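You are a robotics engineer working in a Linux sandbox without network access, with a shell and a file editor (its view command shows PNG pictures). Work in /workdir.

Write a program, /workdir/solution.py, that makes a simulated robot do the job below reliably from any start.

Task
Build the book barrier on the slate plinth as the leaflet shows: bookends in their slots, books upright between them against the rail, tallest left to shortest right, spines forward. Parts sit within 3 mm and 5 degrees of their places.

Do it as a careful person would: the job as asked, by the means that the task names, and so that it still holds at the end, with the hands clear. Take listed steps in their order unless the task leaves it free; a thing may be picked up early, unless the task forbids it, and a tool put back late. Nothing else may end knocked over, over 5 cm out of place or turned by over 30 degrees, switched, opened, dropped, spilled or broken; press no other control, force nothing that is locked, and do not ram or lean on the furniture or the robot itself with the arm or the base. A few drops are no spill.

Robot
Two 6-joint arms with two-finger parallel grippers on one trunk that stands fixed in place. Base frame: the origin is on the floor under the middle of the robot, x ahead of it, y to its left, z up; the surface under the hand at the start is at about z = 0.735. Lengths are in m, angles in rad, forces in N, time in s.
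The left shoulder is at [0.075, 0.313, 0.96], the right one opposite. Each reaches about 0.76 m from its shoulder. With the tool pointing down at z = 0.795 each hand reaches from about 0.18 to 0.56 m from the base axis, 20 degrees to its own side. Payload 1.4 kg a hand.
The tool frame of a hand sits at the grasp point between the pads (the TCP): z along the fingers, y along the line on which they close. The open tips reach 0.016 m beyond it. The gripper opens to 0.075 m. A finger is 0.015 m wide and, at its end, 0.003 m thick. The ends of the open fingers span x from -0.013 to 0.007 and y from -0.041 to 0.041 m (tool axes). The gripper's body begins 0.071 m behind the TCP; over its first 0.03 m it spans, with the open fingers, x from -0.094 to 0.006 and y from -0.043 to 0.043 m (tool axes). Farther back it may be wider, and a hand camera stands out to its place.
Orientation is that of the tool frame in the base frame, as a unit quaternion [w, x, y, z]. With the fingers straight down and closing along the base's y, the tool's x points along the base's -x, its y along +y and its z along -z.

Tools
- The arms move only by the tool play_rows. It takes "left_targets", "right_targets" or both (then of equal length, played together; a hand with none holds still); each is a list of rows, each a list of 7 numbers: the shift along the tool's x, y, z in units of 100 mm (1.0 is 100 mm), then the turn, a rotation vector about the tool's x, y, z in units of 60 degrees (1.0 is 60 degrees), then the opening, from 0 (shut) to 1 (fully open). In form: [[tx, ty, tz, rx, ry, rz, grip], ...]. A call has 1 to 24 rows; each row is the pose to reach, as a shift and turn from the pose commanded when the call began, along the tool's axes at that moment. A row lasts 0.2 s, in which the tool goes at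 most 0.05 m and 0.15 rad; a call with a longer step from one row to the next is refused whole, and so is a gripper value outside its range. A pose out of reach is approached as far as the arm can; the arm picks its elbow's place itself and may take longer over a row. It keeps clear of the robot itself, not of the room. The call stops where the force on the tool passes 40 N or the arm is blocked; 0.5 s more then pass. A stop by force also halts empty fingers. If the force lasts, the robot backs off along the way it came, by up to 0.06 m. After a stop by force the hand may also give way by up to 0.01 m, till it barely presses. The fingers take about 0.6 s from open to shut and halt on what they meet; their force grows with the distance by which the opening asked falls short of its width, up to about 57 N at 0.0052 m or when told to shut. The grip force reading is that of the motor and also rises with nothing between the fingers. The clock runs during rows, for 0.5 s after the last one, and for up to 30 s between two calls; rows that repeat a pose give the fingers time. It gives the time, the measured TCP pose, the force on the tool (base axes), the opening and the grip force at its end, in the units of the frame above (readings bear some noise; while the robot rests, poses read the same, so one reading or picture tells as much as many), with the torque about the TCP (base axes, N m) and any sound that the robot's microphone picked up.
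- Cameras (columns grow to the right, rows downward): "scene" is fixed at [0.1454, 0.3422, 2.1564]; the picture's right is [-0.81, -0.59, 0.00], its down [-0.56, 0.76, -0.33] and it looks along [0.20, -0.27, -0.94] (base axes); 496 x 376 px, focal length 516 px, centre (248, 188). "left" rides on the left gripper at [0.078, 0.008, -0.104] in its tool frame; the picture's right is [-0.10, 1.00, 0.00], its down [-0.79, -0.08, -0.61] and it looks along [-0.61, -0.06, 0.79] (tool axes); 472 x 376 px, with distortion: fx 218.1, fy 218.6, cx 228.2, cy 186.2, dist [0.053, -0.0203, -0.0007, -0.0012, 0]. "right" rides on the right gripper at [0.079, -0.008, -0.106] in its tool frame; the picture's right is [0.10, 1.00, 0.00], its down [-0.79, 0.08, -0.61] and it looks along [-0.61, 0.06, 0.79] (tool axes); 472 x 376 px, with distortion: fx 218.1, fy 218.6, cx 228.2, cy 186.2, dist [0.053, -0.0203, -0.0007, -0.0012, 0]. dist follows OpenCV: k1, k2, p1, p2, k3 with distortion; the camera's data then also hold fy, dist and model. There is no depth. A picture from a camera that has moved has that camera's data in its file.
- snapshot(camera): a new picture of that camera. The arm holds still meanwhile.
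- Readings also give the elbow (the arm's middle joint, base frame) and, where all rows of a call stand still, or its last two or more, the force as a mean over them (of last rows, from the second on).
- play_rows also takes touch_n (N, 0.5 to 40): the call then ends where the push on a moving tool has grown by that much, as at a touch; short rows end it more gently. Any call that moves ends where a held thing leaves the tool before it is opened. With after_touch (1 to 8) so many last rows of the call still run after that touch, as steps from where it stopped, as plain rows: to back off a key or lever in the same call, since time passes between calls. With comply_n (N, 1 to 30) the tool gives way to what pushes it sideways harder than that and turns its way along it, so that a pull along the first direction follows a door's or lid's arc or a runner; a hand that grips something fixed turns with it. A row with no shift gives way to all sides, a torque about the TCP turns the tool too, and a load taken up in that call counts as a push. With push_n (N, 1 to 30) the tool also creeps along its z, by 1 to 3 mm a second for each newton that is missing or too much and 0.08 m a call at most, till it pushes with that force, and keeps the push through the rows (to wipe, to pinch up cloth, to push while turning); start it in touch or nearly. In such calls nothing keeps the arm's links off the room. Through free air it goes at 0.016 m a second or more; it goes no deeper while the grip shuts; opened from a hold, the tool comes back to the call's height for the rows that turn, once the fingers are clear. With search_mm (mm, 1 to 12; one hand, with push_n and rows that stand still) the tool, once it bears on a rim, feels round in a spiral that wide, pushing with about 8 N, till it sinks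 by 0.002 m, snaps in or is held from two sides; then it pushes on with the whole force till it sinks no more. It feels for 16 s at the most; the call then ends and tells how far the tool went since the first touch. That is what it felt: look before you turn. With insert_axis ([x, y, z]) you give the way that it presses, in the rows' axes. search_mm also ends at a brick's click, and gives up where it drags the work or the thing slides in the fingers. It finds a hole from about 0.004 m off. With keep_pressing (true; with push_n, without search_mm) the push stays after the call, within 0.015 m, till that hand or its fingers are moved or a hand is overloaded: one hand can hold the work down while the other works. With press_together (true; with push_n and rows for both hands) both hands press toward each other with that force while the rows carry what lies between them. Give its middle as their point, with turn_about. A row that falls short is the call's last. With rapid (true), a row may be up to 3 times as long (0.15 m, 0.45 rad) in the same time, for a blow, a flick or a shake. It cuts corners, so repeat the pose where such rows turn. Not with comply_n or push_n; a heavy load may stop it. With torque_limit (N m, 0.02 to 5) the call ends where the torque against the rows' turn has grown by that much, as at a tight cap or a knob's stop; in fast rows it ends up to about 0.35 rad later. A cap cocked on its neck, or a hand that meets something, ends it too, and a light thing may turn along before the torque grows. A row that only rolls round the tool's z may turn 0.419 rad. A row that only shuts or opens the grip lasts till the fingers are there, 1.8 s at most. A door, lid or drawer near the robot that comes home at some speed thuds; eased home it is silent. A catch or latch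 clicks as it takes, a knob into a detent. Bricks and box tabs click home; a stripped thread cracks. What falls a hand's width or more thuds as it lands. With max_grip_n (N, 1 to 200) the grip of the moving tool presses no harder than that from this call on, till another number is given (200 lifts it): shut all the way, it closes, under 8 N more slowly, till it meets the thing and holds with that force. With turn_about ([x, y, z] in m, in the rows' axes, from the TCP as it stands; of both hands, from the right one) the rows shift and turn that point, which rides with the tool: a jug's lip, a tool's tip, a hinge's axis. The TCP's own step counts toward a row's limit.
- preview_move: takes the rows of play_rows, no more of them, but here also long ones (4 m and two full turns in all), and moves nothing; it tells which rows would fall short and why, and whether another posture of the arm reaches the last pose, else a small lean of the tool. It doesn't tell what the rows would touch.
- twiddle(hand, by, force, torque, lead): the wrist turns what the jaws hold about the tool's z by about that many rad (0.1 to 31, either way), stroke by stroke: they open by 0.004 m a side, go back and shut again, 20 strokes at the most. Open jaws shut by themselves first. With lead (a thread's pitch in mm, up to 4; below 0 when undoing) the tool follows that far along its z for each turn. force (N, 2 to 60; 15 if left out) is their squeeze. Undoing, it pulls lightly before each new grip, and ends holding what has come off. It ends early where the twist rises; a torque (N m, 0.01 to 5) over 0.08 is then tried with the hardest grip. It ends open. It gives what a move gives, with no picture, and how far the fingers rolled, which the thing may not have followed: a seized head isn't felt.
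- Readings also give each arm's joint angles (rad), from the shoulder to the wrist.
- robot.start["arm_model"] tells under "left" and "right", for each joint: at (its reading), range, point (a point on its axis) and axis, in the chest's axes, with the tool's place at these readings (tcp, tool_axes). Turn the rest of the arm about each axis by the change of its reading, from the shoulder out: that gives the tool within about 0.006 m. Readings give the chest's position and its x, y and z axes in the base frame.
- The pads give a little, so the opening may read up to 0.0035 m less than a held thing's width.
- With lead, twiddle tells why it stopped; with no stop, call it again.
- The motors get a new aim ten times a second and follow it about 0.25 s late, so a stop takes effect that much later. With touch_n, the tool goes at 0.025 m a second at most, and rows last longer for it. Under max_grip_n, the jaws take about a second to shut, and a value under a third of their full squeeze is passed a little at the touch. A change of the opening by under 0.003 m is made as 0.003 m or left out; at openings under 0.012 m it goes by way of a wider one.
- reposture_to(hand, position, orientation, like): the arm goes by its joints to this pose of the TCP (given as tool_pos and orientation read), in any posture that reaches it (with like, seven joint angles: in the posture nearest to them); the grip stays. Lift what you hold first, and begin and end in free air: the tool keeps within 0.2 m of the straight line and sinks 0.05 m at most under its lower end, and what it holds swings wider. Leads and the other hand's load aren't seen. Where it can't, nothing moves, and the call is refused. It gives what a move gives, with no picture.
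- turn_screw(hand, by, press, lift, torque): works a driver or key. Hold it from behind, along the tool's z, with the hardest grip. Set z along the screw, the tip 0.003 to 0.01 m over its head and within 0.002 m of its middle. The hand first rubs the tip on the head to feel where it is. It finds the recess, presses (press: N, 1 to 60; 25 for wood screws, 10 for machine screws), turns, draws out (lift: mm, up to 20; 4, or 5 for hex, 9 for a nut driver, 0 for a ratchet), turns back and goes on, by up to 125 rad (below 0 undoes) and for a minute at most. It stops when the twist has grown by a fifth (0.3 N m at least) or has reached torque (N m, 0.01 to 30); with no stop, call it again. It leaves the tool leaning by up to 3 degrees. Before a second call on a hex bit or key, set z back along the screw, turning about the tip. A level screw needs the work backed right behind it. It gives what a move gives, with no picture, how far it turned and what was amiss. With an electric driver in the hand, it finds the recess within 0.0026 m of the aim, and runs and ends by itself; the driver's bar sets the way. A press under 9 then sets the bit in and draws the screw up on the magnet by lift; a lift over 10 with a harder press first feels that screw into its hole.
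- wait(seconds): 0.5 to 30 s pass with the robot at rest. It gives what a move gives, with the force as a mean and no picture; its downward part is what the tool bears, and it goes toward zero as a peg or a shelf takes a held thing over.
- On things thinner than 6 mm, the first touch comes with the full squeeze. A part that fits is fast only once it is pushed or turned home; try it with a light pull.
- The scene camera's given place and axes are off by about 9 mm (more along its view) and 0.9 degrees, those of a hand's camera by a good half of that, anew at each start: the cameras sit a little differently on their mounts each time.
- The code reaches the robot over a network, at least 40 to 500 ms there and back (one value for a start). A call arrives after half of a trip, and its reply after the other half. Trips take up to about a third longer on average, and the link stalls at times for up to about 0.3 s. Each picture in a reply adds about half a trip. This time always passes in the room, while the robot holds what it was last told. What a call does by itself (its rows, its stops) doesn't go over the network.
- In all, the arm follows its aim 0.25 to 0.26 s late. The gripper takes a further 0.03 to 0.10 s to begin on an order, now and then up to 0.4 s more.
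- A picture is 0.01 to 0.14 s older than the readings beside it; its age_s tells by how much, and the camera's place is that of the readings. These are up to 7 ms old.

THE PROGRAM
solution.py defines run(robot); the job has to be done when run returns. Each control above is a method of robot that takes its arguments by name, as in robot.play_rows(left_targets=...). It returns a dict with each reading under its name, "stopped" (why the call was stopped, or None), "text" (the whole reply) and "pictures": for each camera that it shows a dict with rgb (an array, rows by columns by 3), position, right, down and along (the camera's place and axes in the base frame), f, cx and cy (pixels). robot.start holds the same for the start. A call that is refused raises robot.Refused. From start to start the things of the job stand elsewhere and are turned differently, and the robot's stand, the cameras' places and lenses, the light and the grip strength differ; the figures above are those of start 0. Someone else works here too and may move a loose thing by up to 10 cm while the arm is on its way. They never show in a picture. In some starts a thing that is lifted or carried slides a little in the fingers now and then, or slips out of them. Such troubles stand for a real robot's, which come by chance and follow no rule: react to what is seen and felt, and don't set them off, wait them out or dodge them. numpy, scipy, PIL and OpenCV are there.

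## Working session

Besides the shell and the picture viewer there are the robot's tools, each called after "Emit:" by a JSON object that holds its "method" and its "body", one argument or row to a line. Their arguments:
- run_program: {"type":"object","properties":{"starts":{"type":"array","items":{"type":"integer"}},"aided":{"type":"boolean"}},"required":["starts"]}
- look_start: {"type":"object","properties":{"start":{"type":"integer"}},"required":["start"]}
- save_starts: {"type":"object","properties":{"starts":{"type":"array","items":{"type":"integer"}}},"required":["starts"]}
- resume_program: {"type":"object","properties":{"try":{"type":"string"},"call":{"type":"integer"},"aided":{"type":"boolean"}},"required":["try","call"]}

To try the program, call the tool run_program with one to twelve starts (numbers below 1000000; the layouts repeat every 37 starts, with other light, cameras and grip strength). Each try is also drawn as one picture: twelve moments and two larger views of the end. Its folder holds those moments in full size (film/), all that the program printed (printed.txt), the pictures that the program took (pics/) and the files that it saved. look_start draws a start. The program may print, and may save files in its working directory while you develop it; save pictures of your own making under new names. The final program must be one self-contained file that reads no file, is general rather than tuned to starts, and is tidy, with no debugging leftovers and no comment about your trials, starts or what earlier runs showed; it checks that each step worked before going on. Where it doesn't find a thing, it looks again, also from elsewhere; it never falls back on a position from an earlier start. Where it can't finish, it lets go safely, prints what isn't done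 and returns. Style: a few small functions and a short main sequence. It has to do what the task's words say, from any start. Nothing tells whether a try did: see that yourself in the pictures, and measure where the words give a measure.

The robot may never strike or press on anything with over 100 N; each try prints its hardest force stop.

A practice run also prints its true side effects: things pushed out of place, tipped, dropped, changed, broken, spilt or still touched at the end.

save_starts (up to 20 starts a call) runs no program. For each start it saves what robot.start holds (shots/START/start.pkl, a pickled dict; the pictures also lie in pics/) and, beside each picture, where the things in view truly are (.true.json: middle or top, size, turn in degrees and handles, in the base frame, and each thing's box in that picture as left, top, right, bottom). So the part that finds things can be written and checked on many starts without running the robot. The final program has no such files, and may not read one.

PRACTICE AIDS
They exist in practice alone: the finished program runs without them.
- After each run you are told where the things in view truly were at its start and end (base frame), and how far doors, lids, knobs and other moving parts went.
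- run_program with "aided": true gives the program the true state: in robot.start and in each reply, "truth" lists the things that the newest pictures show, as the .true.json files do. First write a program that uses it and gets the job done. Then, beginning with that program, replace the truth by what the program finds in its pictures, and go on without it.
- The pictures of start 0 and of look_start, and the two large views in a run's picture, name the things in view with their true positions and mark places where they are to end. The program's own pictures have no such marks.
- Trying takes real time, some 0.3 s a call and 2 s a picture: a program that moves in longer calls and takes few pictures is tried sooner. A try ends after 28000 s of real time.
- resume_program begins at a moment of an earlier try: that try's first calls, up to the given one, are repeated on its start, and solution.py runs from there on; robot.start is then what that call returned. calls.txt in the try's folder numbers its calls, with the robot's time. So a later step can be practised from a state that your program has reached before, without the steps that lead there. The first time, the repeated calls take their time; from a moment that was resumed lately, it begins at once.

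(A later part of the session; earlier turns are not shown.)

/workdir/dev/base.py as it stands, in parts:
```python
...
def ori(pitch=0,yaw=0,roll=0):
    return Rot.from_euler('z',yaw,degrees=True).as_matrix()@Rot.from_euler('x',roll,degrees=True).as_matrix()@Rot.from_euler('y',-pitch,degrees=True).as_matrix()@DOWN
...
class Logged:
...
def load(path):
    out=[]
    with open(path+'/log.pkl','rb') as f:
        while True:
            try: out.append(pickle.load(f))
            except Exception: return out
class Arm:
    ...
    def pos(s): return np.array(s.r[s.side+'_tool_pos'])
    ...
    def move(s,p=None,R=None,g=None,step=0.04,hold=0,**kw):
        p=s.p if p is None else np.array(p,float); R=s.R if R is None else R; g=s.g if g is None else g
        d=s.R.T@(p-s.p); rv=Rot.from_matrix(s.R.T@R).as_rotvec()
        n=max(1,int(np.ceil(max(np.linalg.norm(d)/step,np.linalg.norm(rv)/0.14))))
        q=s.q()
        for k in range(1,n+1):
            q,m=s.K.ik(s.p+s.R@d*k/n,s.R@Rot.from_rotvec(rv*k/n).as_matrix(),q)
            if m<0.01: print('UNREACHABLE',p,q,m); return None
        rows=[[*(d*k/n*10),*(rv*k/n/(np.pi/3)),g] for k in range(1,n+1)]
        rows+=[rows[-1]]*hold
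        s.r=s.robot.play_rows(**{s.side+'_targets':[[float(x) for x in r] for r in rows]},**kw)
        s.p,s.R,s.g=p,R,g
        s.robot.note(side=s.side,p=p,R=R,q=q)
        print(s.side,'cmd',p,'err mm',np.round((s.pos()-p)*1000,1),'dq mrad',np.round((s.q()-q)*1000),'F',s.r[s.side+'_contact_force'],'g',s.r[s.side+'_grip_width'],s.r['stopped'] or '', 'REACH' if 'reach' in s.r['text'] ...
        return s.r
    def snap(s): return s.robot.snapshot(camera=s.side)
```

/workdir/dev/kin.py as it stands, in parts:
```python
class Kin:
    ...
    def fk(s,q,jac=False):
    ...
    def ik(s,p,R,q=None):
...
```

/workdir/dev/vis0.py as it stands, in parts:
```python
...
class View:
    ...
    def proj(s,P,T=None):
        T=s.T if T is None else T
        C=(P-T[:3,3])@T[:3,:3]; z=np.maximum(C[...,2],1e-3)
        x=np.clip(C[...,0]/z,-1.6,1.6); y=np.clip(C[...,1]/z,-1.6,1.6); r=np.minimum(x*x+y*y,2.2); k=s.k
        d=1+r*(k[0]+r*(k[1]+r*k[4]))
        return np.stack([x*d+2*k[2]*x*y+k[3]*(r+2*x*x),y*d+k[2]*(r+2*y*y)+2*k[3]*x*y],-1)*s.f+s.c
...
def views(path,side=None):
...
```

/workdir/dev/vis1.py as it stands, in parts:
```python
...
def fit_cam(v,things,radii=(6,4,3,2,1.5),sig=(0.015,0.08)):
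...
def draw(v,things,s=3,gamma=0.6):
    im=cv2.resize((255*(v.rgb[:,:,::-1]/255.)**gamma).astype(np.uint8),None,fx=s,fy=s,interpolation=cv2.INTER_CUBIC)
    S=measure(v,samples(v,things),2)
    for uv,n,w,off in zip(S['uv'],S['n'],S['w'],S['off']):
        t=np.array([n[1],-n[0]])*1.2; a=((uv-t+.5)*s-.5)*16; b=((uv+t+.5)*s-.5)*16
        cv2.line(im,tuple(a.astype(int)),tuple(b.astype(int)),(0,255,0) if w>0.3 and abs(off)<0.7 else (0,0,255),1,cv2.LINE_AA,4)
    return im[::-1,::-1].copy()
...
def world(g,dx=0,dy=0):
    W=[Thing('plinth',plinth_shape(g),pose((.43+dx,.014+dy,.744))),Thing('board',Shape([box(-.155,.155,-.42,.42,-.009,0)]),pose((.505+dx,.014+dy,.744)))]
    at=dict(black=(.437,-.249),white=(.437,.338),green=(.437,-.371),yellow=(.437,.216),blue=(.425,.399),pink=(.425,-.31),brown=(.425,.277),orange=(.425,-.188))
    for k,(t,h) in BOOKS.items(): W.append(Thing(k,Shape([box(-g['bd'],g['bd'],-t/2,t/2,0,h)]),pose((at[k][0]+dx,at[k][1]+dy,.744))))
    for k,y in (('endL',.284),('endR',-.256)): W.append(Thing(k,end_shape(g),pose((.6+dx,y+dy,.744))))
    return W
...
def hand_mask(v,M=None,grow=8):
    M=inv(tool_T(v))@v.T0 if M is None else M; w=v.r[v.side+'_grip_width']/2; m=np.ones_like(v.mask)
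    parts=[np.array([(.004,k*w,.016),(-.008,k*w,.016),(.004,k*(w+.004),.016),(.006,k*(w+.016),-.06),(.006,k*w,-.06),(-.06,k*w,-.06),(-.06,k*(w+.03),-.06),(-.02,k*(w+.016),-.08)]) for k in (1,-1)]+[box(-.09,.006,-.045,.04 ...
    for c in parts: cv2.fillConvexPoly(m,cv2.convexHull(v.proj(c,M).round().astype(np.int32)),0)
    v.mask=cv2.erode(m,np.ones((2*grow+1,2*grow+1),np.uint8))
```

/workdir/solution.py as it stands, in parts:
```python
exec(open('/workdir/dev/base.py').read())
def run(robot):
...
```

```bash
cd /workdir && cat > dev/ba.py <<'E'
for f in ('base','vis0','vis1'): exec(open(f'/workdir/dev/{f}.py').read())
import scipy.sparse as sp
V=views('runs/006_start0')
for v,(T,sc) in zip(V,pickle.load(open('/tmp/poses2.pkl','rb'))): v.T=T; v.sc=sc; hand_mask(v); v.f0=v.f.copy(); v.c0=v.c.copy(); v.k0=v.k.copy()
g=dict(G0); names=['zt','xr','si','so','xf','xb','yr','zr','bd','btf','bf','bt']
intr={s:np.zeros(6) for s in ('left','right')}
def setk(v,x): v.f=v.f0*(1+x[0])*np.array([1,1+x[1]]); v.c=v.c0+x[2:4]*200; v.k=v.k0+np.r_[x[4:6],0,0,0]
def Pw(W,S): 
    P=np.zeros((len(S['f']),3))
    for ti,t in enumerate(W):
        m=S['thing']==ti; E=t.shape.edges[S['edge'][m]]; P[m]=app(t.T,E[:,0]+S['f'][m,None]*(E[:,1]-E[:,0]))
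    return P
import copy
def perturbed(W,g,k):
    g2=dict(g); g2[k]+=1e-5; W2=world(g2)
    for t,t2 in zip(W,W2):
        E=t.shape.edges; E2=t2.shape.edges; pts=E2[:,:2].reshape(-1,3); En=E.copy()
        for i in range(len(E)):
            for j in (0,1): En[i,j]=pts[np.linalg.norm(pts-E[i,j],axis=1).argmin()]
        t2.shape.edges=En
    return W2
for it,r in enumerate([3,3,3,2,2,2,2,1.5,1.5,1.5]):
    W=world(g); Wd=[perturbed(W,g,k) for k in names]; n=len(names)+12
    H=np.eye(n)*1; b=np.zeros(n); scs=[]
    for v in V:
        setk(v,intr[v.side]); T0=v.T0; v.T0=v.T.copy(); v.sc=fit_cam(v,W,(r,),(0.005,0.03)); v.T0=T0; scs.append(v.sc)
        if v.sc<0.4: continue
        S=v.S; P=Pw(W,S); uv,G=jac(v,P,S['n']); e=((S['hit']-uv)*S['n']).sum(1); w=S['w']/(1+(e/(0.3*r))**2)**2
        Jc=-np.c_[G,np.cross(P-v.T[:3,3],G)]; J=np.zeros((len(e),n))
        for i,W2 in enumerate(Wd): J[:,i]=((Pw(W2,S)-P)*G).sum(1)/1e-5
        o=len(names)+6*(v.side=='right')
        for i in range(6):
            x=intr[v.side].copy(); x[i]+=1e-5; setk(v,x); J[:,o+i]=((v.proj(P)-uv)*S['n']).sum(1)/1e-5
        setk(v,intr[v.side])
        A=inv(Jc.T@(Jc*w[:,None])+np.eye(6)*10); B=J.T@(Jc*w[:,None])
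        H+=J.T@(J*w[:,None])-B@A@B.T; b+=J.T@(w*e)-B@A@(Jc.T@(w*e))
    d=np.linalg.solve(H,b)
    for i,k in enumerate(names): g[k]+=d[i]
    intr['left']+=d[-12:-6]; intr['right']+=d[-6:]
    print('%.3f'%np.mean(scs),{k:round(g[k]*1000,2) for k in names},intr['left'],intr['right'])
pickle.dump((g,intr,[(v.T,v.sc) for v in V]),open('/tmp/ba.pkl','wb'))
print(np.round(scs,2))
cv2.imwrite('view/a.png',np.vstack([np.hstack([draw(V[i],W,2) for i in r]) for r in ((1,5),(35,54))]))
E
time python3 dev/ba.py | sed 's/np.float64//g'
```

```text
0.612 {'zt': (23.81), 'xr': (54.42), 'si': (109.9), 'so': (128.65), 'xf': (-50.38), 'xb': (40.07), 'yr': (145.12), 'zr': (51.81), 'bd': (55.91), 'btf': (11.95), 'bf': (21.82), 'bt': (18.2)} [-0.0003 -0.0014  0.0011 -0.0024 -0.0016  0.0007] [ 0.0004 -0.0016 -0.0002 -0.0008 -0.      0.0003]
0.639 {'zt': (23.73), 'xr': (54.59), 'si': (109.89), 'so': (128.75), 'xf': (-50.35), 'xb': (40.45), 'yr': (145.18), 'zr': (51.73), 'bd': (55.89), 'btf': (10.71), 'bf': (24.27), 'bt': (18.33)} [-0.0001 -0.0021  0.0012 -0.0033 -0.0028  0.0013] [ 0.0003 -0.0024 -0.0004 -0.0011  0.0002  0.0001]
0.655 {'zt': (23.69), 'xr': (54.67), 'si': (109.89), 'so': (128.77), 'xf': (-50.35), 'xb': (40.54), 'yr': (145.21), 'zr': (51.7), 'bd': (55.89), 'btf': (9.64), 'bf': (27.22), 'bt': (18.28)} [-0.0002 -0.0024  0.0012 -0.0036 -0.0032  0.0015] [ 0.0002 -0.0028 -0.0006 -0.0013  0.0001  0.    ]
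0.675 {'zt': (23.67), 'xr': (54.68), 'si': (109.89), 'so': (128.78), 'xf': (-50.35), 'xb': (40.6), 'yr': (145.21), 'zr': (51.7), 'bd': (55.9), 'btf': (9.33), 'bf': (28.59), 'bt': (18.26)} [-0.0001 -0.0026  0.0012 -0.0039 -0.0035  0.0017] [ 0.0001 -0.003  -0.0004 -0.0018 -0.      0.0001]
0.680 {'zt': (23.65), 'xr': (54.68), 'si': (109.89), 'so': (128.78), 'xf': (-50.35), 'xb': (40.63), 'yr': (145.2), 'zr': (51.7), 'bd': (55.9), 'btf': (9.24), 'bf': (29.33), 'bt': (18.24)} [-0.0001 -0.0028  0.0012 -0.004  -0.0036  0.0018] [-0.     -0.0031 -0.0003 -0.002  -0.0001  0.0001]
0.682 {'zt': (23.64), 'xr': (54.67), 'si': (109.89), 'so': (128.78), 'xf': (-50.35), 'xb': (40.64), 'yr': (145.2), 'zr': (51.7), 'bd': (55.91), 'btf': (9.22), 'bf': (29.72), 'bt': (18.23)} [-0.0001 -0.0029  0.0012 -0.004  -0.0036  0.0018] [-0.     -0.0032 -0.0003 -0.0021 -0.0001  0.    ]
0.682 {'zt': (23.63), 'xr': (54.67), 'si': (109.89), 'so': (128.78), 'xf': (-50.35), 'xb': (40.64), 'yr': (145.19), 'zr': (51.7), 'bd': (55.91), 'btf': (9.22), 'bf': (29.89), 'bt': (18.23)} [-0.     -0.0029  0.0012 -0.004  -0.0036  0.0018] [-0.     -0.0033 -0.0003 -0.0021 -0.0001  0.    ]
0.682 {'zt': (23.63), 'xr': (54.64), 'si': (109.89), 'so': (128.79), 'xf': (-50.35), 'xb': (40.66), 'yr': (145.18), 'zr': (51.72), 'bd': (55.91), 'btf': (9.22), 'bf': (29.94), 'bt': (18.23)} [ 0.0001 -0.003   0.0012 -0.0039 -0.0036  0.0019] [-0.     -0.0033 -0.0002 -0.0022 -0.     -0.    ]
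0.682 {'zt': (23.63), 'xr': (54.62), 'si': (109.89), 'so': (128.79), 'xf': (-50.34), 'xb': (40.67), 'yr': (145.16), 'zr': (51.73), 'bd': (55.92), 'btf': (9.23), 'bf': (29.97), 'bt': (18.23)} [ 0.0001 -0.0031  0.0012 -0.0039 -0.0034  0.0018] [ 0.     -0.0033 -0.0002 -0.0022 -0.     -0.    ]
0.681 {'zt': (23.63), 'xr': (54.6), 'si': (109.89), 'so': (128.79), 'xf': (-50.34), 'xb': (40.67), 'yr': (145.15), 'zr': (51.74), 'bd': (55.92), 'btf': (9.24), 'bf': (29.99), 'bt': (18.23)} [ 0.0002 -0.0031  0.0012 -0.0038 -0.0034  0.0018] [ 0.     -0.0033 -0.0002 -0.0023 -0.      0.    ]
[0.58 0.64 0.69 0.62 0.61 0.61 0.19 0.23 0.74 0.76 0.75 0.77 0.71 0.76 0.72 0.76 0.68 0.72 0.75 0.62 0.63 0.64 0.63 0.67 0.84 0.58 0.49 0.71 0.66 0.65 0.75 0.61 0.6  0.64 0.72 0.64 0.82 0.8  0.8
 0.77 0.79 0.76 0.78 0.8  0.8  0.78 0.8  0.62 0.65 0.6  0.59 0.65 0.63 0.79 0.51 0.82 0.74 0.73 0.74 0.75]
real	0m21.445s
user	0m21.292s
sys	0m0.340s
```

View /workdir/view/a.png

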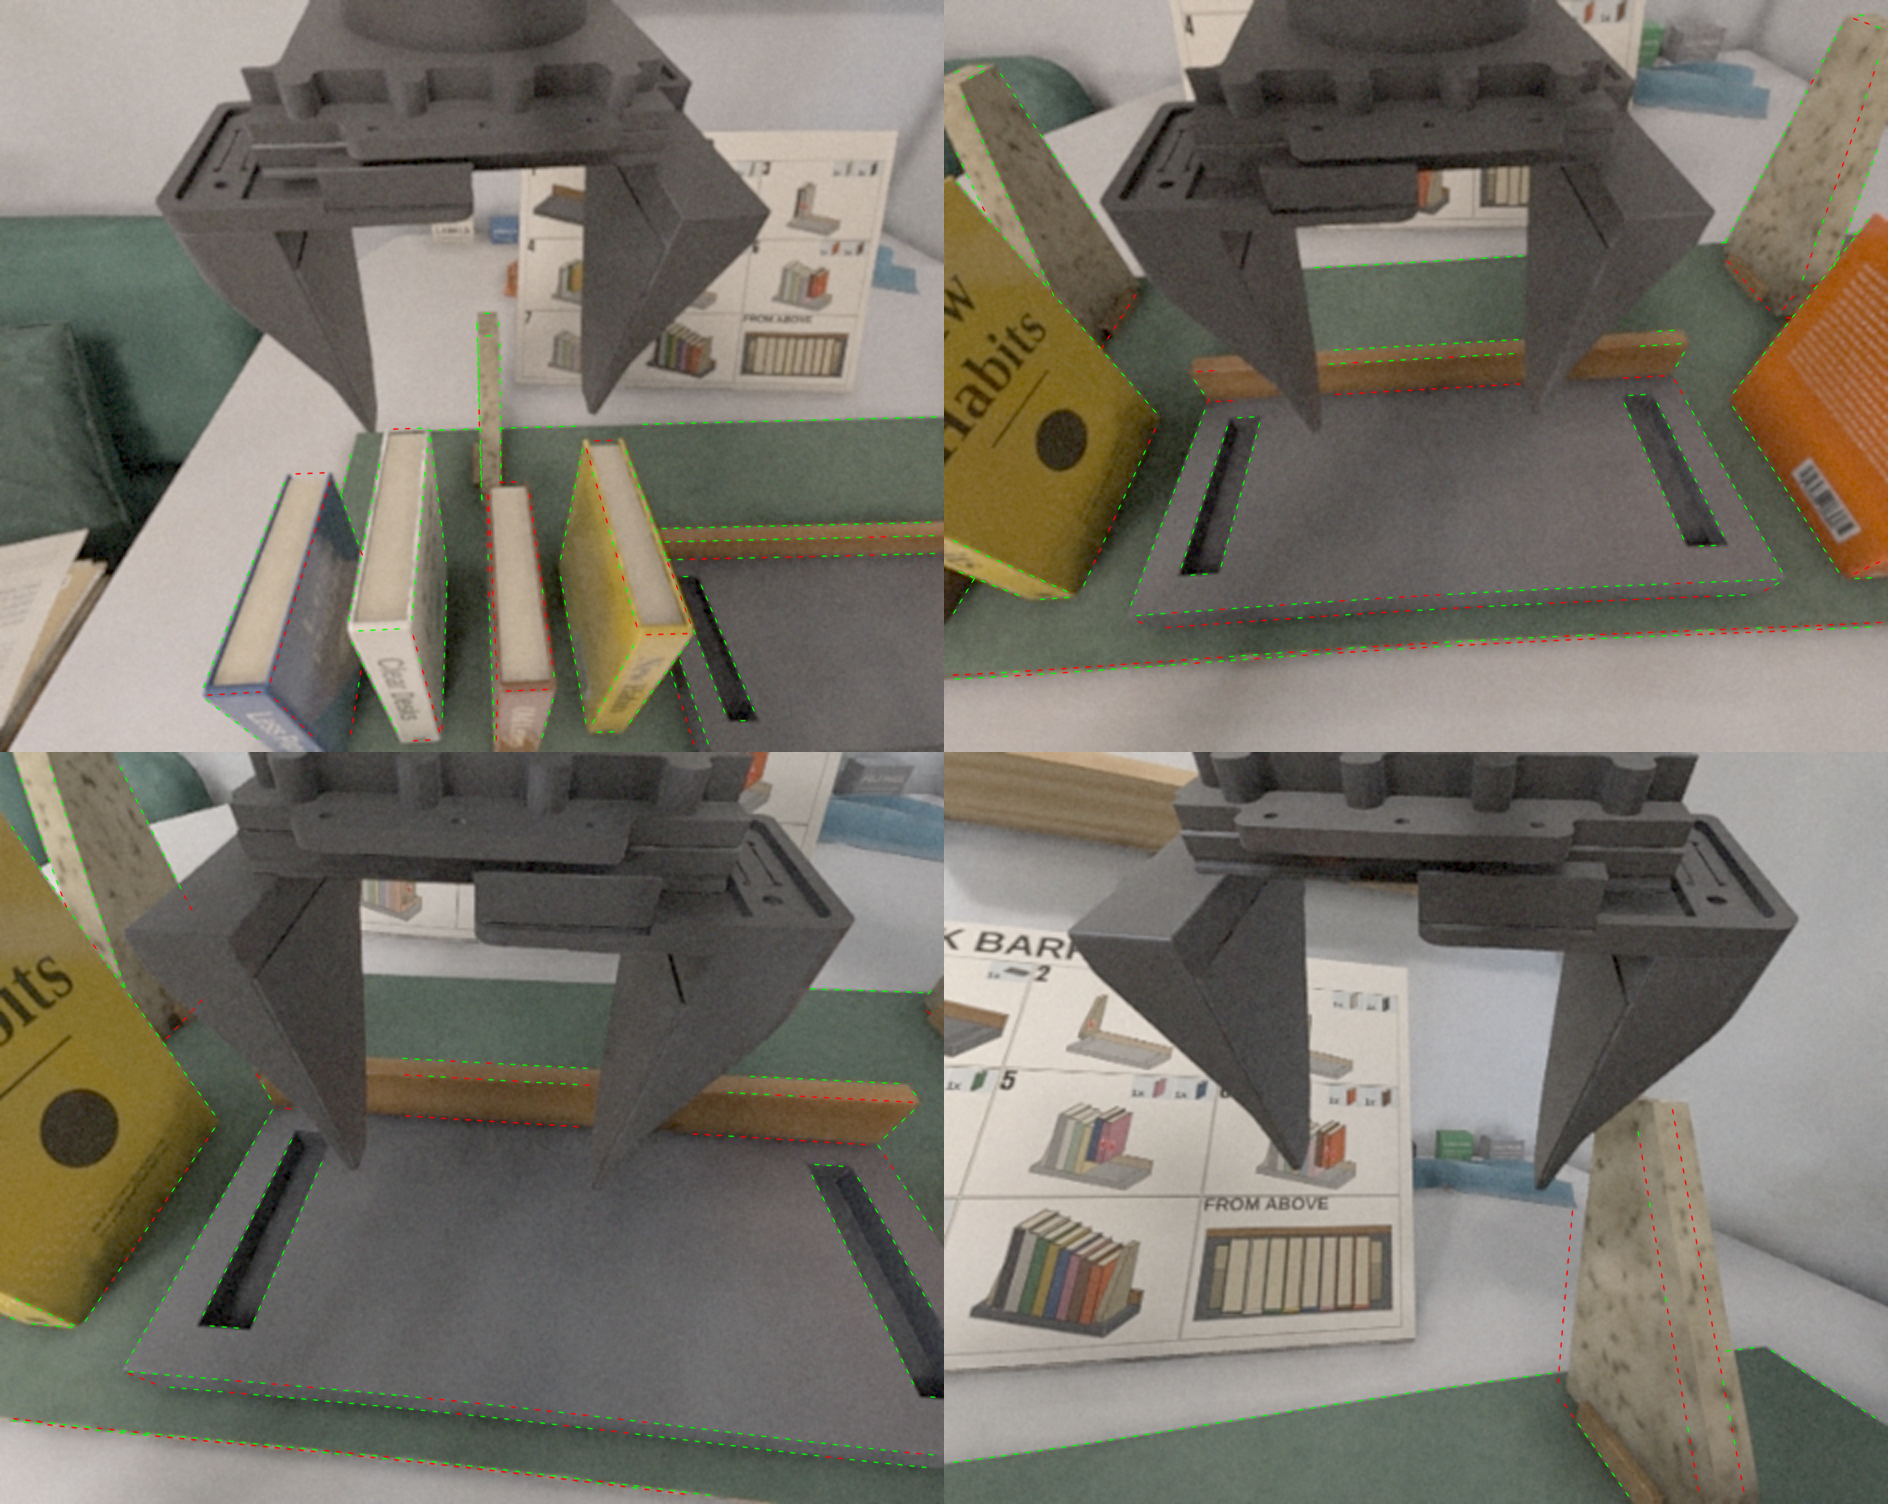

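```bash
cd /workdir && cat > dev/e1.py <<'E'
exec(open('/workdir/dev/base.py').read())
def run(robot):
    robot=Logged(robot)
    L=Arm(robot,'left'); R=Arm(robot,'right')
    L.move([0.30,0.294,1.02],ori(20))
    p=np.array([0.42,0.05,0.92]); L.move([0.42,0.05,1.0],ori(45)); L.move(p,ori(45))
    for ax in (1,2,0):
        print('axis',ax)
        for d in (1,2,3,4,6,8,7,6,5,4,3,2,0,-2):
            q=p.copy(); q[ax]+=d/1000; L.move(q)
    print('hold'); L.move(p); L.move(p,hold=5); L.move(p,hold=15)
    print('dither')
    rng=np.random.default_rng(0)
    for k in range(6):
        tgt=p+rng.normal(0,0.004,3); d=L.R.T@(tgt-L.p); rows=[]
        q0,_=L.K.ik(tgt,L.R,L.q())
        for i,a in enumerate((1.0,-.8,.62,-.46,.32,-.2,.1,0) if k<3 else (1,1,-.75,-.75,.5,.5,-.3,-.3,.15,.15,0)):
            pp,RR=L.K.fk(q0+a*np.array([.02,-.025,.025,.02,.02,.02]))
            rows.append([*(L.R.T@(pp-L.p)*10),*(Rot.from_matrix(L.R.T@RR).as_rotvec()/(np.pi/3)),1])
        L.r=robot.play_rows(left_targets=[[float(x) for x in r] for r in rows]); L.p=tgt
        print('err',np.round((L.pos()-tgt)*1000,1),np.round((L.q()-q0)*1000))
    L.move([0.40,0.28,1.04],ori(45))
    R.move([0.40,-0.28,1.04],ori(45))
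    for a,sg in ((L,1),(R,-1)):
      for pitch in (35,45,55):
        for y in (0.2,0.3,0.4):
          for z in (0.81,0.85):
            lo=None
            rows=[]
            for x in np.arange(0.42,0.25,-0.01):
                rows.append([*(a.R.T@(np.array([x,sg*y,z])-a.p)*10),*(Rot.from_matrix(a.R.T@ori(pitch)).as_rotvec()/(np.pi/3)),1])
            r=robot.preview_move(**{a.side+'_targets':[[float(x) for x in r] for r in rows]})
            print(a.side,pitch,y,z,r['text'][:200].replace('\n',' | '))
E
cp dev/e1.py solution.py
```

```text
(no output)
```

Emit:
{"method": "run_program", "body": {
  "starts": [0]
}}

```text
start 0: the program ran to its end; ended at 64 s after 92 calls; force stops 0; side effects: none; picture: runs/007_start0/film.png
truly, at the start (base frame, m): granite bookend middle [0.6, 0.284, 0.826], turned -90.0 degrees; granite bookend middle [0.6, -0.256, 0.826], turned -90.0 degrees; black pocket book middle [0.437, -0.249, 0.837], turned -90.0 degrees; white pocket book middle [0.437, 0.338, 0.833], turned -90.0 degrees; green pocket book middle [0.437, -0.371, 0.829], turned -90.0 degrees; yellow pocket book middle [0.437, 0.216, 0.825], turned -90.0 degrees; blue pocket book middle [0.425, 0.399, 0.821], turned -90.0 degrees; pink pocket book middle [0.425, -0.31, 0.817], turned -90.0 degrees; brown pocket book middle [0.425, 0.277, 0.813], turned -90.0 degrees; orange pocket book middle [0.425, -0.188, 0.809], turned -90.0 degrees
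truly, at the end (base frame, m): granite bookend middle [0.6, 0.284, 0.826], turned -90.0 degrees; granite bookend middle [0.6, -0.256, 0.826], turned -90.0 degrees; black pocket book middle [0.437, -0.249, 0.837], turned -90.0 degrees; white pocket book middle [0.437, 0.338, 0.833], turned -90.0 degrees; green pocket book middle [0.437, -0.371, 0.829], turned -90.0 degrees; yellow pocket book middle [0.437, 0.216, 0.825], turned -90.0 degrees; blue pocket book middle [0.425, 0.399, 0.821], turned -90.0 degrees; pink pocket book middle [0.425, -0.31, 0.817], turned -90.0 degrees; brown pocket book middle [0.425, 0.277, 0.813], turned -90.0 degrees; orange pocket book middle [0.425, -0.188, 0.809], turned -90.0 degrees; slate plinth middle [0.43, 0.014, 0.77], turned -90.0 degrees; green project board middle [0.505, 0.014, 0.745], turned -90.0 degrees
truly, parts that move: brown shipping box left bottom flap turns from 90 (shut) to 0 (open) degrees: 0 at the start, 0 to 0 on the way, 0 at the end; brown shipping box front bottom flap turns from 90 (shut) to 0 (open) degrees: 0 at the start, 0 to 0 on the way, 0 at the end
ot's body; short by 0.008 m and 0.0 rad; no clear posture reaches the last pose from here; it does with the t
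right 35 0.3 0.85 every row is in reach
right 35 0.4 0.81 right hand would fall short: row 12, 13, 14, 15, 16, 17 (row 12: the arm would meet the robot's body; short by 0.008 m and 0.0 rad; no clear posture reaches the last pose from here; it does with the t
right 35 0.4 0.85 every row is in reach
right 45 0.2 0.81 right hand would fall short: row 11, 12, 13, 14, 15, 16, 17 (row 11: the arm would meet the robot's body; short by 0.004 m and 0.0 rad; no clear posture reaches the last pose from here; it does with t
right 45 0.2 0.85 every row is in reach
right 45 0.3 0.81 right hand would fall short: row 12, 13, 14, 15, 16, 17 (row 12: the arm would meet the robot's body; short by 0.013 m and 0.0 rad; no clear posture reaches the last pose from here; it does with the t
right 45 0.3 0.85 every row is in reach
right 45 0.4 0.81 right hand would fall short: row 11, 12, 13, 14, 15, 16, 17 (row 11: the arm would meet the robot's body; short by 0.004 m and 0.0 rad; no clear posture reaches the last pose from here; it does with t
right 45 0.4 0.85 every row is in reach
right 55 0.2 0.81 right hand would fall short: row 11, 12, 13, 14, 15, 16, 17 (row 11: the arm would meet the robot's body; short by 0.005 m and 0.0 rad; no clear posture reaches the last pose from here; it does with t
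right 55 0.2 0.85 right hand would fall short: row 11, 12, 13, 14, 15, 16, 17 (row 11: the arm would meet the robot's body; short by 0.004 m and 0.0 rad; no clear posture reaches the last pose from here; it does with t
right 55 0.3 0.81 right hand would fall short: row 11, 12, 13, 14, 15, 16, 17 (row 11: joint 3 at its end (1 is at the shoulder); short by 0.01 m and 0.0 rad; no clear posture reaches the last pose from here; it does w
right 55 0.3 0.85 right hand would fall short: row 11, 12, 13, 14, 15, 16, 17 (row 11: the arm would meet the robot's body; short by 0.005 m and 0.0 rad; no clear posture reaches the last pose from here; it does with t
right 55 0.4 0.81 right hand would fall short: row 11, 12, 13, 14, 15, 16, 17 (row 11: the arm would meet the robot's body; short by 0.005 m and 0.0 rad; no clear posture reaches the last pose from here; it does with t
right 55 0.4 0.85 right hand would fall short: row 11, 12, 13, 14, 15, 16, 17 (row 11: the arm would meet the robot's body; short by 0.004 m and 0.0 rad; no clear posture reaches the last pose from here; it does with t
```

```bash
cd /workdir && cat $(ls -d runs/0* | tail -1)/printed.txt | cut -c1-170 | sed 's/ F \[.*//' | head -76
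```

```text
left cmd [0.3   0.294 1.02 ] err mm [-1.2  0.4 -1.8] dq mrad [-3.  6.  0.  6.  0.  1.]
left cmd [0.42 0.05 1.  ] err mm [-1.5  0.2 -1. ] dq mrad [ 4. -6. 10. -3.  0.  0.]
left cmd [0.42 0.05 0.92] err mm [0.4 0.1 2.4] dq mrad [-0. -7.  3. -5.  0.  0.]
axis 1
left cmd [0.42  0.051 0.92 ] err mm [0.1 0.1 1.3] dq mrad [-0. -7.  5. -6.  1.  2.]
left cmd [0.42  0.052 0.92 ] err mm [-0.3 -1.4  1. ] dq mrad [ 4. -4.  1. -4.  2.  4.]
left cmd [0.42  0.053 0.92 ] err mm [ 0.3 -1.4  1.1] dq mrad [ 3. -1. -2. -2.  4.  4.]
left cmd [0.42  0.054 0.92 ] err mm [ 0.4 -0.5  0. ] dq mrad [ 3.  1.  0. -3.  5.  5.]
left cmd [0.42  0.056 0.92 ] err mm [ 0.8 -1.8 -0.2] dq mrad [ 3.  6. -6.  1.  5.  4.]
left cmd [0.42  0.058 0.92 ] err mm [ 0.5 -0.6 -1.8] dq mrad [ 2.  8. -3.  1.  5.  3.]
left cmd [0.42  0.057 0.92 ] err mm [ 0.3  0.  -1.9] dq mrad [ 2.  8. -2. -0.  3.  3.]
left cmd [0.42  0.056 0.92 ] err mm [-0.5 -0.1 -2.2] dq mrad [ 2.  5.  2. -2.  2.  1.]
left cmd [0.42  0.055 0.92 ] err mm [-0.1  1.4 -2.2] dq mrad [-2.  3.  5. -4.  1. -1.]
left cmd [0.42  0.054 0.92 ] err mm [-0.3  1.3 -1.9] dq mrad [-1.  0.  7. -6. -0. -2.]
left cmd [0.42  0.053 0.92 ] err mm [-0.3  1.3 -1.4] dq mrad [-1. -2.  9. -6.  1. -3.]
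left cmd [0.42  0.052 0.92 ] err mm [-0.1  1.6 -0.3] dq mrad [-3. -5.  8. -6. -3. -5.]
left cmd [0.42 0.05 0.92] err mm [-0.6  1.1  0.2] dq mrad [-2. -7. 10. -6. -3. -3.]
left cmd [0.42  0.048 0.92 ] err mm [-0.4  1.4  0.4] dq mrad [-2. -7.  8. -6. -4. -3.]
axis 2
left cmd [0.42  0.05  0.921] err mm [-0.2 -0.2 -0.4] dq mrad [-0. -2.  6. -6. -2.  0.]
left cmd [0.42  0.05  0.922] err mm [ 0.1  0.7 -1.9] dq mrad [-2. -0.  6. -8. -2. -2.]
left cmd [0.42  0.05  0.923] err mm [-0.2  0.  -1.9] dq mrad [-0.  1.  8. -9. -2. -2.]
left cmd [0.42  0.05  0.924] err mm [-0.7  0.5 -2.9] dq mrad [-0.  2.  8. -6. -2. -2.]
left cmd [0.42  0.05  0.926] err mm [-0.7  0.8 -4.4] dq mrad [ -0.   5.  10. -10.  -2.  -2.]
left cmd [0.42  0.05  0.928] err mm [-0.8  0.4 -4.4] dq mrad [-0.  7.  7. -5. -2.  0.]
left cmd [0.42  0.05  0.927] err mm [-0.9  0.3 -3.5] dq mrad [-0.  6.  4. -4. -2.  0.]
left cmd [0.42  0.05  0.926] err mm [-0.7  0.3 -2.5] dq mrad [-0.  5.  2. -1. -2.  0.]
left cmd [0.42  0.05  0.925] err mm [-0.7  0.3 -1.5] dq mrad [-0.  3. -0.  3. -2.  0.]
left cmd [0.42  0.05  0.924] err mm [-0.6  0.5 -1.1] dq mrad [-0.  2. -1.  3. -2.  0.]
left cmd [0.42  0.05  0.923] err mm [ 0.3  0.5 -0.5] dq mrad [-2.  1.  1. -0. -2. -2.]
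left cmd [0.42  0.05  0.922] err mm [0.2 0.1 0.1] dq mrad [-0. -0. -1.  1. -2. -2.]
left cmd [0.42 0.05 0.92] err mm [ 1.1 -0.1  2.1] dq mrad [-2. -3. -4.  1. -2. -2.]
left cmd [0.42  0.05  0.918] err mm [0.3 0.  2. ] dq mrad [-0. -5.  0. -0. -2. -2.]
axis 0
left cmd [0.421 0.05  0.92 ] err mm [0.2 1.1 0.3] dq mrad [-2. -6.  8. -8. -1. -0.]
left cmd [0.422 0.05  0.92 ] err mm [-0.7  0.8 -0.5] dq mrad [ 0. -5.  9. -7.  0.  2.]
left cmd [0.423 0.05  0.92 ] err mm [-0.8  1.2  0.3] dq mrad [ 0. -8. 10. -7.  1.  2.]
left cmd [0.424 0.05  0.92 ] err mm [-1.5  1.7 -0.9] dq mrad [-0. -8. 14. -7.  2.  2.]
left cmd [0.426 0.05  0.92 ] err mm [-1.9  1.4 -0.3] dq mrad [  1. -10.  15.  -7.   3.   3.]
left cmd [0.428 0.05  0.92 ] err mm [-1.3  0.9  0.6] dq mrad [ 2. -8. 11. -7.  4.  3.]
left cmd [0.427 0.05  0.92 ] err mm [-0.7  0.3  0.1] dq mrad [ 2. -6.  9. -7.  3.  2.]
left cmd [0.426 0.05  0.92 ] err mm [0.3 0.6 0.4] dq mrad [-2. -4.  6. -7.  1.  0.]
left cmd [0.425 0.05  0.92 ] err mm [1.1 0.2 0.3] dq mrad [-1. -2.  3. -7.  0. -2.]
left cmd [0.424 0.05  0.92 ] err mm [0.9 0.  0. ] dq mrad [-2.  1. -0. -5. -1. -2.]
left cmd [0.423 0.05  0.92 ] err mm [ 0.  -0.5 -1.1] dq mrad [ 2.  3.  2. -4.  0.  0.]
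left cmd [0.422 0.05  0.92 ] err mm [ 0.1  0.6 -2. ] dq mrad [-2.  2.  2. -4. -1. -1.]
left cmd [0.42 0.05 0.92] err mm [-0.1  0.2 -2.2] dq mrad [-0.  4.  3. -5. -2. -2.]
left cmd [0.418 0.05  0.92 ] err mm [ 0.6  0.  -2.2] dq mrad [-2.  5.  1. -5. -4. -3.]
hold
left cmd [0.42 0.05 0.92] err mm [-1.2  0.2 -2.4] dq mrad [ 2.  2.  7. -5. -2.  0.]
left cmd [0.42 0.05 0.92] err mm [-1.1  0.2 -2.3] dq mrad [ 2.  2.  7. -5. -2.  0.]
left cmd [0.42 0.05 0.92] err mm [-1.1  0.1 -2.1] dq mrad [ 2.  2.  5. -5. -2.  0.]
dither
err [ 0.1  0.6 -1. ] [-1.  3. -1.  5. -0.  4.]
err [-1.1  0.5 -1.2] [ 0.  2. -1.  6. -2.  2.]
err [-0.9 -0.8 -0.3] [ 3.  2. -3.  6.  0.  4.]
err [-0.   0.5 -1.4] [ 1.  3.  1.  0.  3. -2.]
err [ 0.2  0.2 -1.1] [-2.  4. -3.  2. -2. -3.]
err [-0.2  0.8 -2.8] [-1.  5.  3. -4. -1. -5.]
left cmd [0.4  0.28 1.04] err mm [ 1.7 -0.7 -1.7] dq mrad [ 1.  9. -2. -5.  2.  2.]
right cmd [ 0.4  -0.28  1.04] err mm [-2.7 -1.8  0.2] dq mrad [-6. -7.  1. 10. -4. -5.]
left 35 0.2 0.81 left hand would fall short: row 12, 13, 14, 15, 16, 17 (row 12: the arm would meet the robot's body; short by 0.008 m and 0.0 rad; no clear posture reach
left 35 0.2 0.85 every row is in reach
left 35 0.3 0.81 left hand would fall short: row 12, 13, 14, 15, 16, 17 (row 12: the arm would meet the robot's body; short by 0.008 m and 0.0 rad; no clear posture reach
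left 35 0.3 0.85 every row is in reach
left 35 0.4 0.81 left hand would fall short: row 12, 13, 14, 15, 16, 17 (row 12: the arm would meet the robot's body; short by 0.007 m and 0.0 rad; no clear posture reach
left 35 0.4 0.85 every row is in reach
left 45 0.2 0.81 left hand would fall short: row 12, 13, 14, 15, 16, 17 (row 12: the arm would meet the robot's body; short by 0.013 m and 0.0 rad; no clear posture reach
left 45 0.2 0.85 every row is in reach
left 45 0.3 0.81 left hand would fall short: row 12, 13, 14, 15, 16, 17 (row 12: the arm would meet the robot's body; short by 0.013 m and 0.0 rad; no clear posture reach
left 45 0.3 0.85 every row is in reach
left 45 0.4 0.81 left hand would fall short: row 12, 13, 14, 15, 16, 17 (row 12: the arm would meet the robot's body; short by 0.012 m and 0.0 rad; no clear posture reach
left 45 0.4 0.85 every row is in reach
left 55 0.2 0.81 left hand would fall short: row 11, 12, 13, 14, 15, 16, 17 (row 11: the arm would meet the robot's body; short by 0.004 m and 0.0 rad; no clear posture r
left 55 0.2 0.85 left hand would fall short: row 11, 12, 13, 14, 15, 16, 17 (row 11: the arm would meet the robot's body; short by 0.004 m and 0.0 rad; no clear posture r
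left 55 0.3 0.81 left hand would fall short: row 11, 12, 13, 14, 15, 16, 17 (row 11: joint 3 at its end (1 is at the shoulder); short by 0.009 m and 0.0 rad; no clear pos
```

```bash
cd /workdir && cat > dev/e1.py <<'E'
exec(open('/workdir/dev/base.py').read())
def run(robot):
    robot=Logged(robot)
    L=Arm(robot,'left'); R=Arm(robot,'right')
    def v(a,p,o,**k):
        if a.move(p,o,hold=2,**k): a.snap()
    for a,sg in ((L,1),(R,-1)):
        v(a,[0.33,sg*0.36,1.02],ori(15),g=1)
        v(a,[0.42,sg*0.26,1.02],ori(18),g=0.2)
        v(a,[0.36,sg*0.10,1.0],ori(12),g=0.2)
        v(a,[0.40,sg*0.04,0.99],ori(20),g=1)
        v(a,[0.30,sg*0.22,0.97],ori(40),g=0.2)
        v(a,[0.40,sg*0.33,1.12],ori(70),g=1)
        v(a,None,None,g=0.6)
        v(a,None,None,g=0.2)
E
cp dev/e1.py solution.py
```

```text
(no output)
```

Emit:
{"method": "run_program", "body": {
  "starts": [1,2,3,5,6,8,9,10,13,22,27,32]
}}

```text
start 1: the program ran to its end; ended at 41 s after 32 calls; force stops 0; side effects: none; picture: runs/008_start1/film.png
truly, at the start (base frame, m): granite bookend middle [0.65, 0.284, 0.826], turned -90.0 degrees; granite bookend middle [0.65, -0.256, 0.826], turned -90.0 degrees; black pocket book middle [0.487, -0.249, 0.837], turned -90.0 degrees; white pocket book middle [0.487, 0.338, 0.833], turned -90.0 degrees; green pocket book middle [0.487, -0.371, 0.829], turned -90.0 degrees; yellow pocket book middle [0.487, 0.216, 0.825], turned -90.0 degrees; blue pocket book middle [0.475, 0.399, 0.821], turned -90.0 degrees; pink pocket book middle [0.475, -0.31, 0.817], turned -90.0 degrees; brown pocket book middle [0.475, 0.277, 0.813], turned -90.0 degrees; orange pocket book middle [0.475, -0.188, 0.809], turned -90.0 degrees
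truly, at the end (base frame, m): granite bookend middle [0.65, 0.284, 0.826], turned -90.0 degrees; granite bookend middle [0.65, -0.256, 0.826], turned -90.0 degrees; black pocket book middle [0.487, -0.249, 0.837], turned -90.0 degrees; white pocket book middle [0.487, 0.338, 0.833], turned -90.0 degrees; green pocket book middle [0.487, -0.371, 0.829], turned -90.0 degrees; yellow pocket book middle [0.487, 0.216, 0.825], turned -90.0 degrees; blue pocket book middle [0.475, 0.399, 0.821], turned -90.0 degrees; pink pocket book middle [0.475, -0.31, 0.817], turned -90.0 degrees; brown pocket book middle [0.475, 0.277, 0.813], turned -90.0 degrees; orange pocket book middle [0.475, -0.188, 0.809], turned -90.0 degrees
truly, parts that move: brown shipping box left bottom flap turns from 90 (shut) to 0 (open) degrees: 0 at the start, 0 to 0 on the way, 0 at the end; brown shipping box front bottom flap turns from 90 (shut) to 0 (open) degrees: 0 at the start, 0 to 0 on the way, 0 at the end; brown shipping box back bottom flap turns from 90 (shut) to 0 (open) degrees: 0 at the start, 0 to 0 on the way, 0 at the end
left cmd [0.33 0.36 1.02] err mm [-1.5  3.  -2.9] dq mrad [-15.   6.   6.   0.  -9. -15.] F [0.3, 0.5, -0.1] g 0.075  
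left cmd [0.42 0.26 1.02] err mm [-2.   0.9 -0.1] dq mrad [ -8.  -7.   6.   3. -11. -10.] F [-1.9, 0.3, -0.7] g 0.0146  
left cmd [0.36 0.1  1.  ] err mm [-0.7 -0.1  0.4] dq mrad [-1. -8. 10. -9. -5. -5.] F [-1.2, -0.3, 0.2] g 0.0146  
left cmd [0.4  0.04 0.99] err mm [-3.3  1.9  2.3] dq mrad [ -1. -14.  12.   5.  -8.  -3.] F [-1.3, 0.5, -0.9] g 0.075  
left cmd [0.3  0.22 0.97] err mm [-0.5  0.2  0.8] dq mrad [-2. -1. -6.  8. -0.  4.] F [0.4, -0.8, 0.3] g 0.0153  
left cmd [0.4  0.33 1.12] err mm [-2.1  0.1 -3.6] dq mrad [-2. -5.  7.  8. -2.  0.] F [-0.1, 0.1, -0.8] g 0.075  
left cmd [0.4  0.33 1.12] err mm [-2.1  0.  -3.5] dq mrad [-2. -5.  7.  8. -2.  0.] F [-0.2, -0.2, 0.0] g 0.0449  
left cmd [0.4  0.33 1.12] err mm [-2.  -0.1 -3.3] dq mrad [-2. -5.  7.  8. -2.  0.] F [0.9, -0.2, -0.9] g 0.015  
right cmd [ 0.33 -0.36  1.02] err mm [ 0.9 -2.4 -0.5] dq mrad [-4.  7. -7.  2.  3. -4.] F [0.3, -0.3, 1.1] g 0.075  
right cmd [ 0.42 -0.26  1.02] err mm [-2.2  0.1  0.3] dq mrad [-1. -5.  6.  4. -7. -5.] F [-0.1, -0.5, 0.0] g 0.0147  
right cmd [ 0.36 -0.1   1.  ] err mm [-0.1  0.   2.2] dq mrad [ 1. -2. -9.  8. -0. -3.] F [0.0, 0.2, -0.5] g 0.0147  
right cmd [ 0.4  -0.04  0.99] err mm [-0.9 -2.2  1.3] dq mrad [-6. -5.  3.  5. -9. -6.] F [-0.9, -0.5, -0.9] g 0.075  
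right cmd [ 0.3  -0.22  0.97] err mm [1.  1.8 0.1] dq mrad [10.  5. -3. -6.  9.  6.] F [-0.3, 0.2, 0.4] g 0.0153  
right cmd [ 0.4  -0.33  1.12] err mm [-1.7  1.  -2.4] dq mrad [ 6. -5.  3.  9. 10.  0.] F [0.5, 0.9, -0.6] g 0.075  
right cmd [ 0.4  -0.33  1.12] err mm [-0.6  1.  -0.6] dq mrad [ 7. -5.  3. -1.  8.  0.] F [1.1, 0.3, 0.3] g 0.0449  
right cmd [ 0.4  -0.33  1.12] err mm [-0.6  1.3 -0.6] dq mrad [ 9. -5.  3. -1. 10.  0.] F [-0.1, 0.0, 0.2] g 0.015

start 2: the program ran to its end; ended at 33 s after 32 calls; force stops 0; side effects: none; picture: runs/008_start2/film.png
truly, at the start (base frame, m): granite bookend middle [0.6, 0.284, 0.826], turned -90.0 degrees; granite bookend middle [0.6, -0.256, 0.826], turned -90.0 degrees; black pocket book middle [0.437, -0.249, 0.837], turned -90.0 degrees; white pocket book middle [0.437, 0.338, 0.833], turned -90.0 degrees; green pocket book middle [0.437, -0.371, 0.829], turned -90.0 degrees; yellow pocket book middle [0.437, 0.216, 0.825], turned -90.0 degrees; blue pocket book middle [0.425, 0.399, 0.821], turned -90.0 degrees; pink pocket book middle [0.425, -0.31, 0.817], turned -90.0 degrees; brown pocket book middle [0.425, 0.277, 0.813], turned -90.0 degrees; orange pocket book middle [0.425, -0.188, 0.809], turned -90.0 degrees
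truly, at the end (base frame, m): granite bookend middle [0.6, 0.284, 0.826], turned -90.0 degrees; granite bookend middle [0.6, -0.256, 0.826], turned -90.0 degrees; black pocket book middle [0.437, -0.249, 0.837], turned -90.0 degrees; white pocket book middle [0.437, 0.338, 0.833], turned -90.0 degrees; green pocket book middle [0.437, -0.371, 0.829], turned -90.0 degrees; yellow pocket book middle [0.437, 0.216, 0.825], turned -90.0 degrees; blue pocket book middle [0.425, 0.399, 0.821], turned -90.0 degrees; pink pocket book middle [0.425, -0.31, 0.817], turned -90.0 degrees; brown pocket book middle [0.425, 0.277, 0.813], turned -90.0 degrees; orange pocket book middle [0.425, -0.188, 0.809], turned -90.0 degrees
truly, parts that move: brown shipping box front bottom flap turns from 90 (shut) to 0 (open) degrees: 0 at the start, 0 to 0 on the way, 0 at the end
left cmd [0.33 0.36 1.02] err mm [-2.1  0.  -1.7] dq mrad [-4.  3.  6.  5. -3. -3.] F [0.0, 0.3, -0.3] g 0.075  
left cmd [0.42 0.26 1.02] err mm [-0.9 -1.3 -1.1] dq mrad [-0. -2.  7. -3. -9. -2.] F [-0.2, 0.1, -1.5] g 0.0148  
left cmd [0.36 0.1  1.  ] err mm [-1.6 -1.3  1.6] dq mrad [ 3. -5.  1.  1. -5. -1.] F [-2.7, 1.2, -1.0] g 0.0148  
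left cmd [0.4  0.04 0.99] err mm [-0.2  1.3  1.9] dq mrad [-6. -3. -3.  5. -9. -6.] F [-0.9, 0.8, -0.4] g 0.075  
left cmd [0.3  0.22 0.97] err mm [-0.6  0.1  0.7] dq mrad [-4. -0. -4.  7. -5. -1.] F [-0.8, -1.0, -0.2] g 0.0153  
left cmd [0.4  0.33 1.12] err mm [-1.2  0.5 -2.9] dq mrad [-4. -0.  3.  5. -2.  5.] F [0.0, -1.0, -0.6] g 0.0746  
left cmd [0.4  0.33 1.12] err mm [-1.2  0.5 -2.8] dq mrad [-2. -0.  3.  5. -1.  3.] F [-0.2, -0.7, -0.1] g 0.0446  
left cmd [0.4  0.33 1.12] err mm [-0.1  0.8 -1.4] dq mrad [-4. -0.  5. -4. -2.  3.] F [-0.1, 0.6, 0.4] g 0.0146  
right cmd [ 0.33 -0.36  1.02] err mm [-1.3 -0.9 -2.5] dq mrad [-4.  7.  3.  2. -4. -4.] F [0.5, 0.3, -0.5] g 0.075  
right cmd [ 0.42 -0.26  1.02] err mm [-0.8  0.2  0.3] dq mrad [-2.  0. -0.  3. -6. -5.] F [-0.4, -0.7, -0.9] g 0.0151  
right cmd [ 0.36 -0.1   1.  ] err mm [-0.2  0.1  0.1] dq mrad [-2. -7. 10. -9. -5. -6.] F [-0.9, -0.9, -0.7] g 0.0151  
right cmd [ 0.4  -0.04  0.99] err mm [-1.  -1.4  1.4] dq mrad [-2. -3. -1.  6. -7. -5.] F [-0.9, 0.0, -0.4] g 0.0748  
right cmd [ 0.3  -0.22  0.97] err mm [-0.8  0.9  0.4] dq mrad [ 4. -2.  1.  0.  1.  5.] F [0.9, 1.7, 0.6] g 0.0151  
right cmd [ 0.4  -0.33  1.12] err mm [-0.9  0.3 -2.4] dq mrad [ 2.  3. -2. 10.  5.  7.] F [-0.3, 0.2, 0.3] g 0.075  
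right cmd [ 0.4  -0.33  1.12] err mm [ 0.3  0.  -0.7] dq mrad [-0.  3. -2.  3. -1. -0.] F [-0.4, 0.4, -0.7] g 0.045  
right cmd [ 0.4  -0.33  1.12] err mm [ 0.2  0.  -0.6] dq mrad [-0.  3. -2.  3. -1. -0.] F [0.8, -0.2, -0.4] g 0.015

start 3: the program ran to its end; ended at 44 s after 32 calls; force stops 0; side effects: none; picture: runs/008_start3/film.png
truly, at the start (base frame, m): granite bookend middle [0.6, 0.334, 0.826], turned -90.0 degrees; granite bookend middle [0.6, -0.206, 0.826], turned -90.0 degrees; black pocket book middle [0.437, -0.199, 0.837], turned -90.0 degrees; white pocket book middle [0.437, 0.388, 0.833], turned -90.0 degrees; green pocket book middle [0.437, -0.321, 0.829], turned -90.0 degrees; yellow pocket book middle [0.437, 0.266, 0.825], turned -90.0 degrees; blue pocket book middle [0.425, 0.449, 0.821], turned -90.0 degrees; pink pocket book middle [0.425, -0.26, 0.817], turned -90.0 degrees; brown pocket book middle [0.425, 0.327, 0.813], turned -90.0 degrees; orange pocket book middle [0.425, -0.138, 0.809], turned -90.0 degrees
truly, at the end (base frame, m): granite bookend middle [0.6, 0.334, 0.826], turned -90.0 degrees; granite bookend middle [0.6, -0.206, 0.826], turned -90.0 degrees; black pocket book middle [0.437, -0.199, 0.837], turned -90.0 degrees; white pocket book middle [0.437, 0.388, 0.833], turned -90.0 degrees; green pocket book middle [0.437, -0.321, 0.829], turned -90.0 degrees; yellow pocket book middle [0.437, 0.266, 0.825], turned -90.0 degrees; blue pocket book middle [0.425, 0.449, 0.821], turned -90.0 degrees; pink pocket book middle [0.425, -0.26, 0.817], turned -90.0 degrees; brown pocket book middle [0.425, 0.327, 0.813], turned -90.0 degrees; orange pocket book middle [0.425, -0.138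, 0.809], turned -90.0 degrees
left cmd [0.33 0.36 1.02] err mm [-0.5  1.3 -3.7] dq mrad [ -6.   8.   4.  -1.  -5. -11.] F [-0.4, 0.3, 0.5] g 0.0749  
left cmd [0.42 0.26 1.02] err mm [ 0.  -1.5  1.7] dq mrad [  1.   5. -13.  11.  -6.  -2.] F [-0.8, 0.6, 0.2] g 0.015  
left cmd [0.36 0.1  1.  ] err mm [-1.5  0.   0. ] dq mrad [ -2. -11.  14.  -8.  -5.  -5.] F [-0.8, 0.3, -0.6] g 0.015  
left cmd [0.4  0.04 0.99] err mm [-1.2  0.2 -0.2] dq mrad [-1. -4.  9. -3. -6. -4.] F [0.1, 0.0, 0.2] g 0.0749  
left cmd [0.3  0.22 0.97] err mm [-0.5 -1.4  3.3] dq mrad [  8.  -4. -10.  10.   6.   8.] F [0.1, -0.4, -0.2] g 0.015  
left cmd [0.4  0.33 1.12] err mm [-1.3 -1.  -1.7] dq mrad [ 7. -2.  2.  8.  8.  8.] F [-0.4, -0.6, -0.8] g 0.0749  
left cmd [0.4  0.33 1.12] err mm [-1.3 -1.1 -1.7] dq mrad [ 7. -2.  2.  8. 10.  7.] F [-0.1, 0.1, -0.9] g 0.0451  
left cmd [0.4  0.33 1.12] err mm [-1.3 -0.8 -1.5] dq mrad [ 2. -2.  2.  8. -1.  1.] F [-0.2, 0.3, -0.7] g 0.015  
right cmd [ 0.33 -0.36  1.02] err mm [ 0.2 -0.6  0.1] dq mrad [ -1.  10. -12.  10.   3.   1.] F [0.3, -0.5, -0.4] g 0.0749  
right cmd [ 0.42 -0.26  1.02] err mm [-3.1  1.8  0.9] dq mrad [ 5. -2. -1. 12.  0.  5.] F [-0.7, -0.6, -0.8] g 0.0143  
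right cmd [ 0.36 -0.1   1.  ] err mm [-2.6  2.7  0.5] dq mrad [10. -7.  7. -3. -2.  4.] F [-1.1, -0.4, 0.6] g 0.0143  
right cmd [ 0.4  -0.04  0.99] err mm [-1.8 -0.1  1. ] dq mrad [-1.  1. -9. 13. -8. -2.] F [0.2, -0.9, -1.8] g 0.0749  
right cmd [ 0.3  -0.22  0.97] err mm [0.9 1.5 1.4] dq mrad [ 3. -1. -4. -4. -1.  1.] F [-0.1, -0.2, 1.1] g 0.0154  
right cmd [ 0.4  -0.33  1.12] err mm [-3.   1.9 -2.8] dq mrad [10. -9.  7. 11. 13.  5.] F [0.3, 1.2, -0.5] g 0.0749  
right cmd [ 0.4  -0.33  1.12] err mm [-2.6  1.7 -1.7] dq mrad [10. -9.  7.  8. 13.  5.] F [-0.5, 0.2, 0.1] g 0.0451  
right cmd [ 0.4  -0.33  1.12] err mm [-1.5  2.1 -0.2] dq mrad [ 7. -2. -5. 15.  3.  1.] F [-0.1, 0.4, 0.1] g 0.015

start 5: the program ran to its end; ended at 43 s after 32 calls; force stops 0; side effects: none; picture: runs/008_start5/film.png
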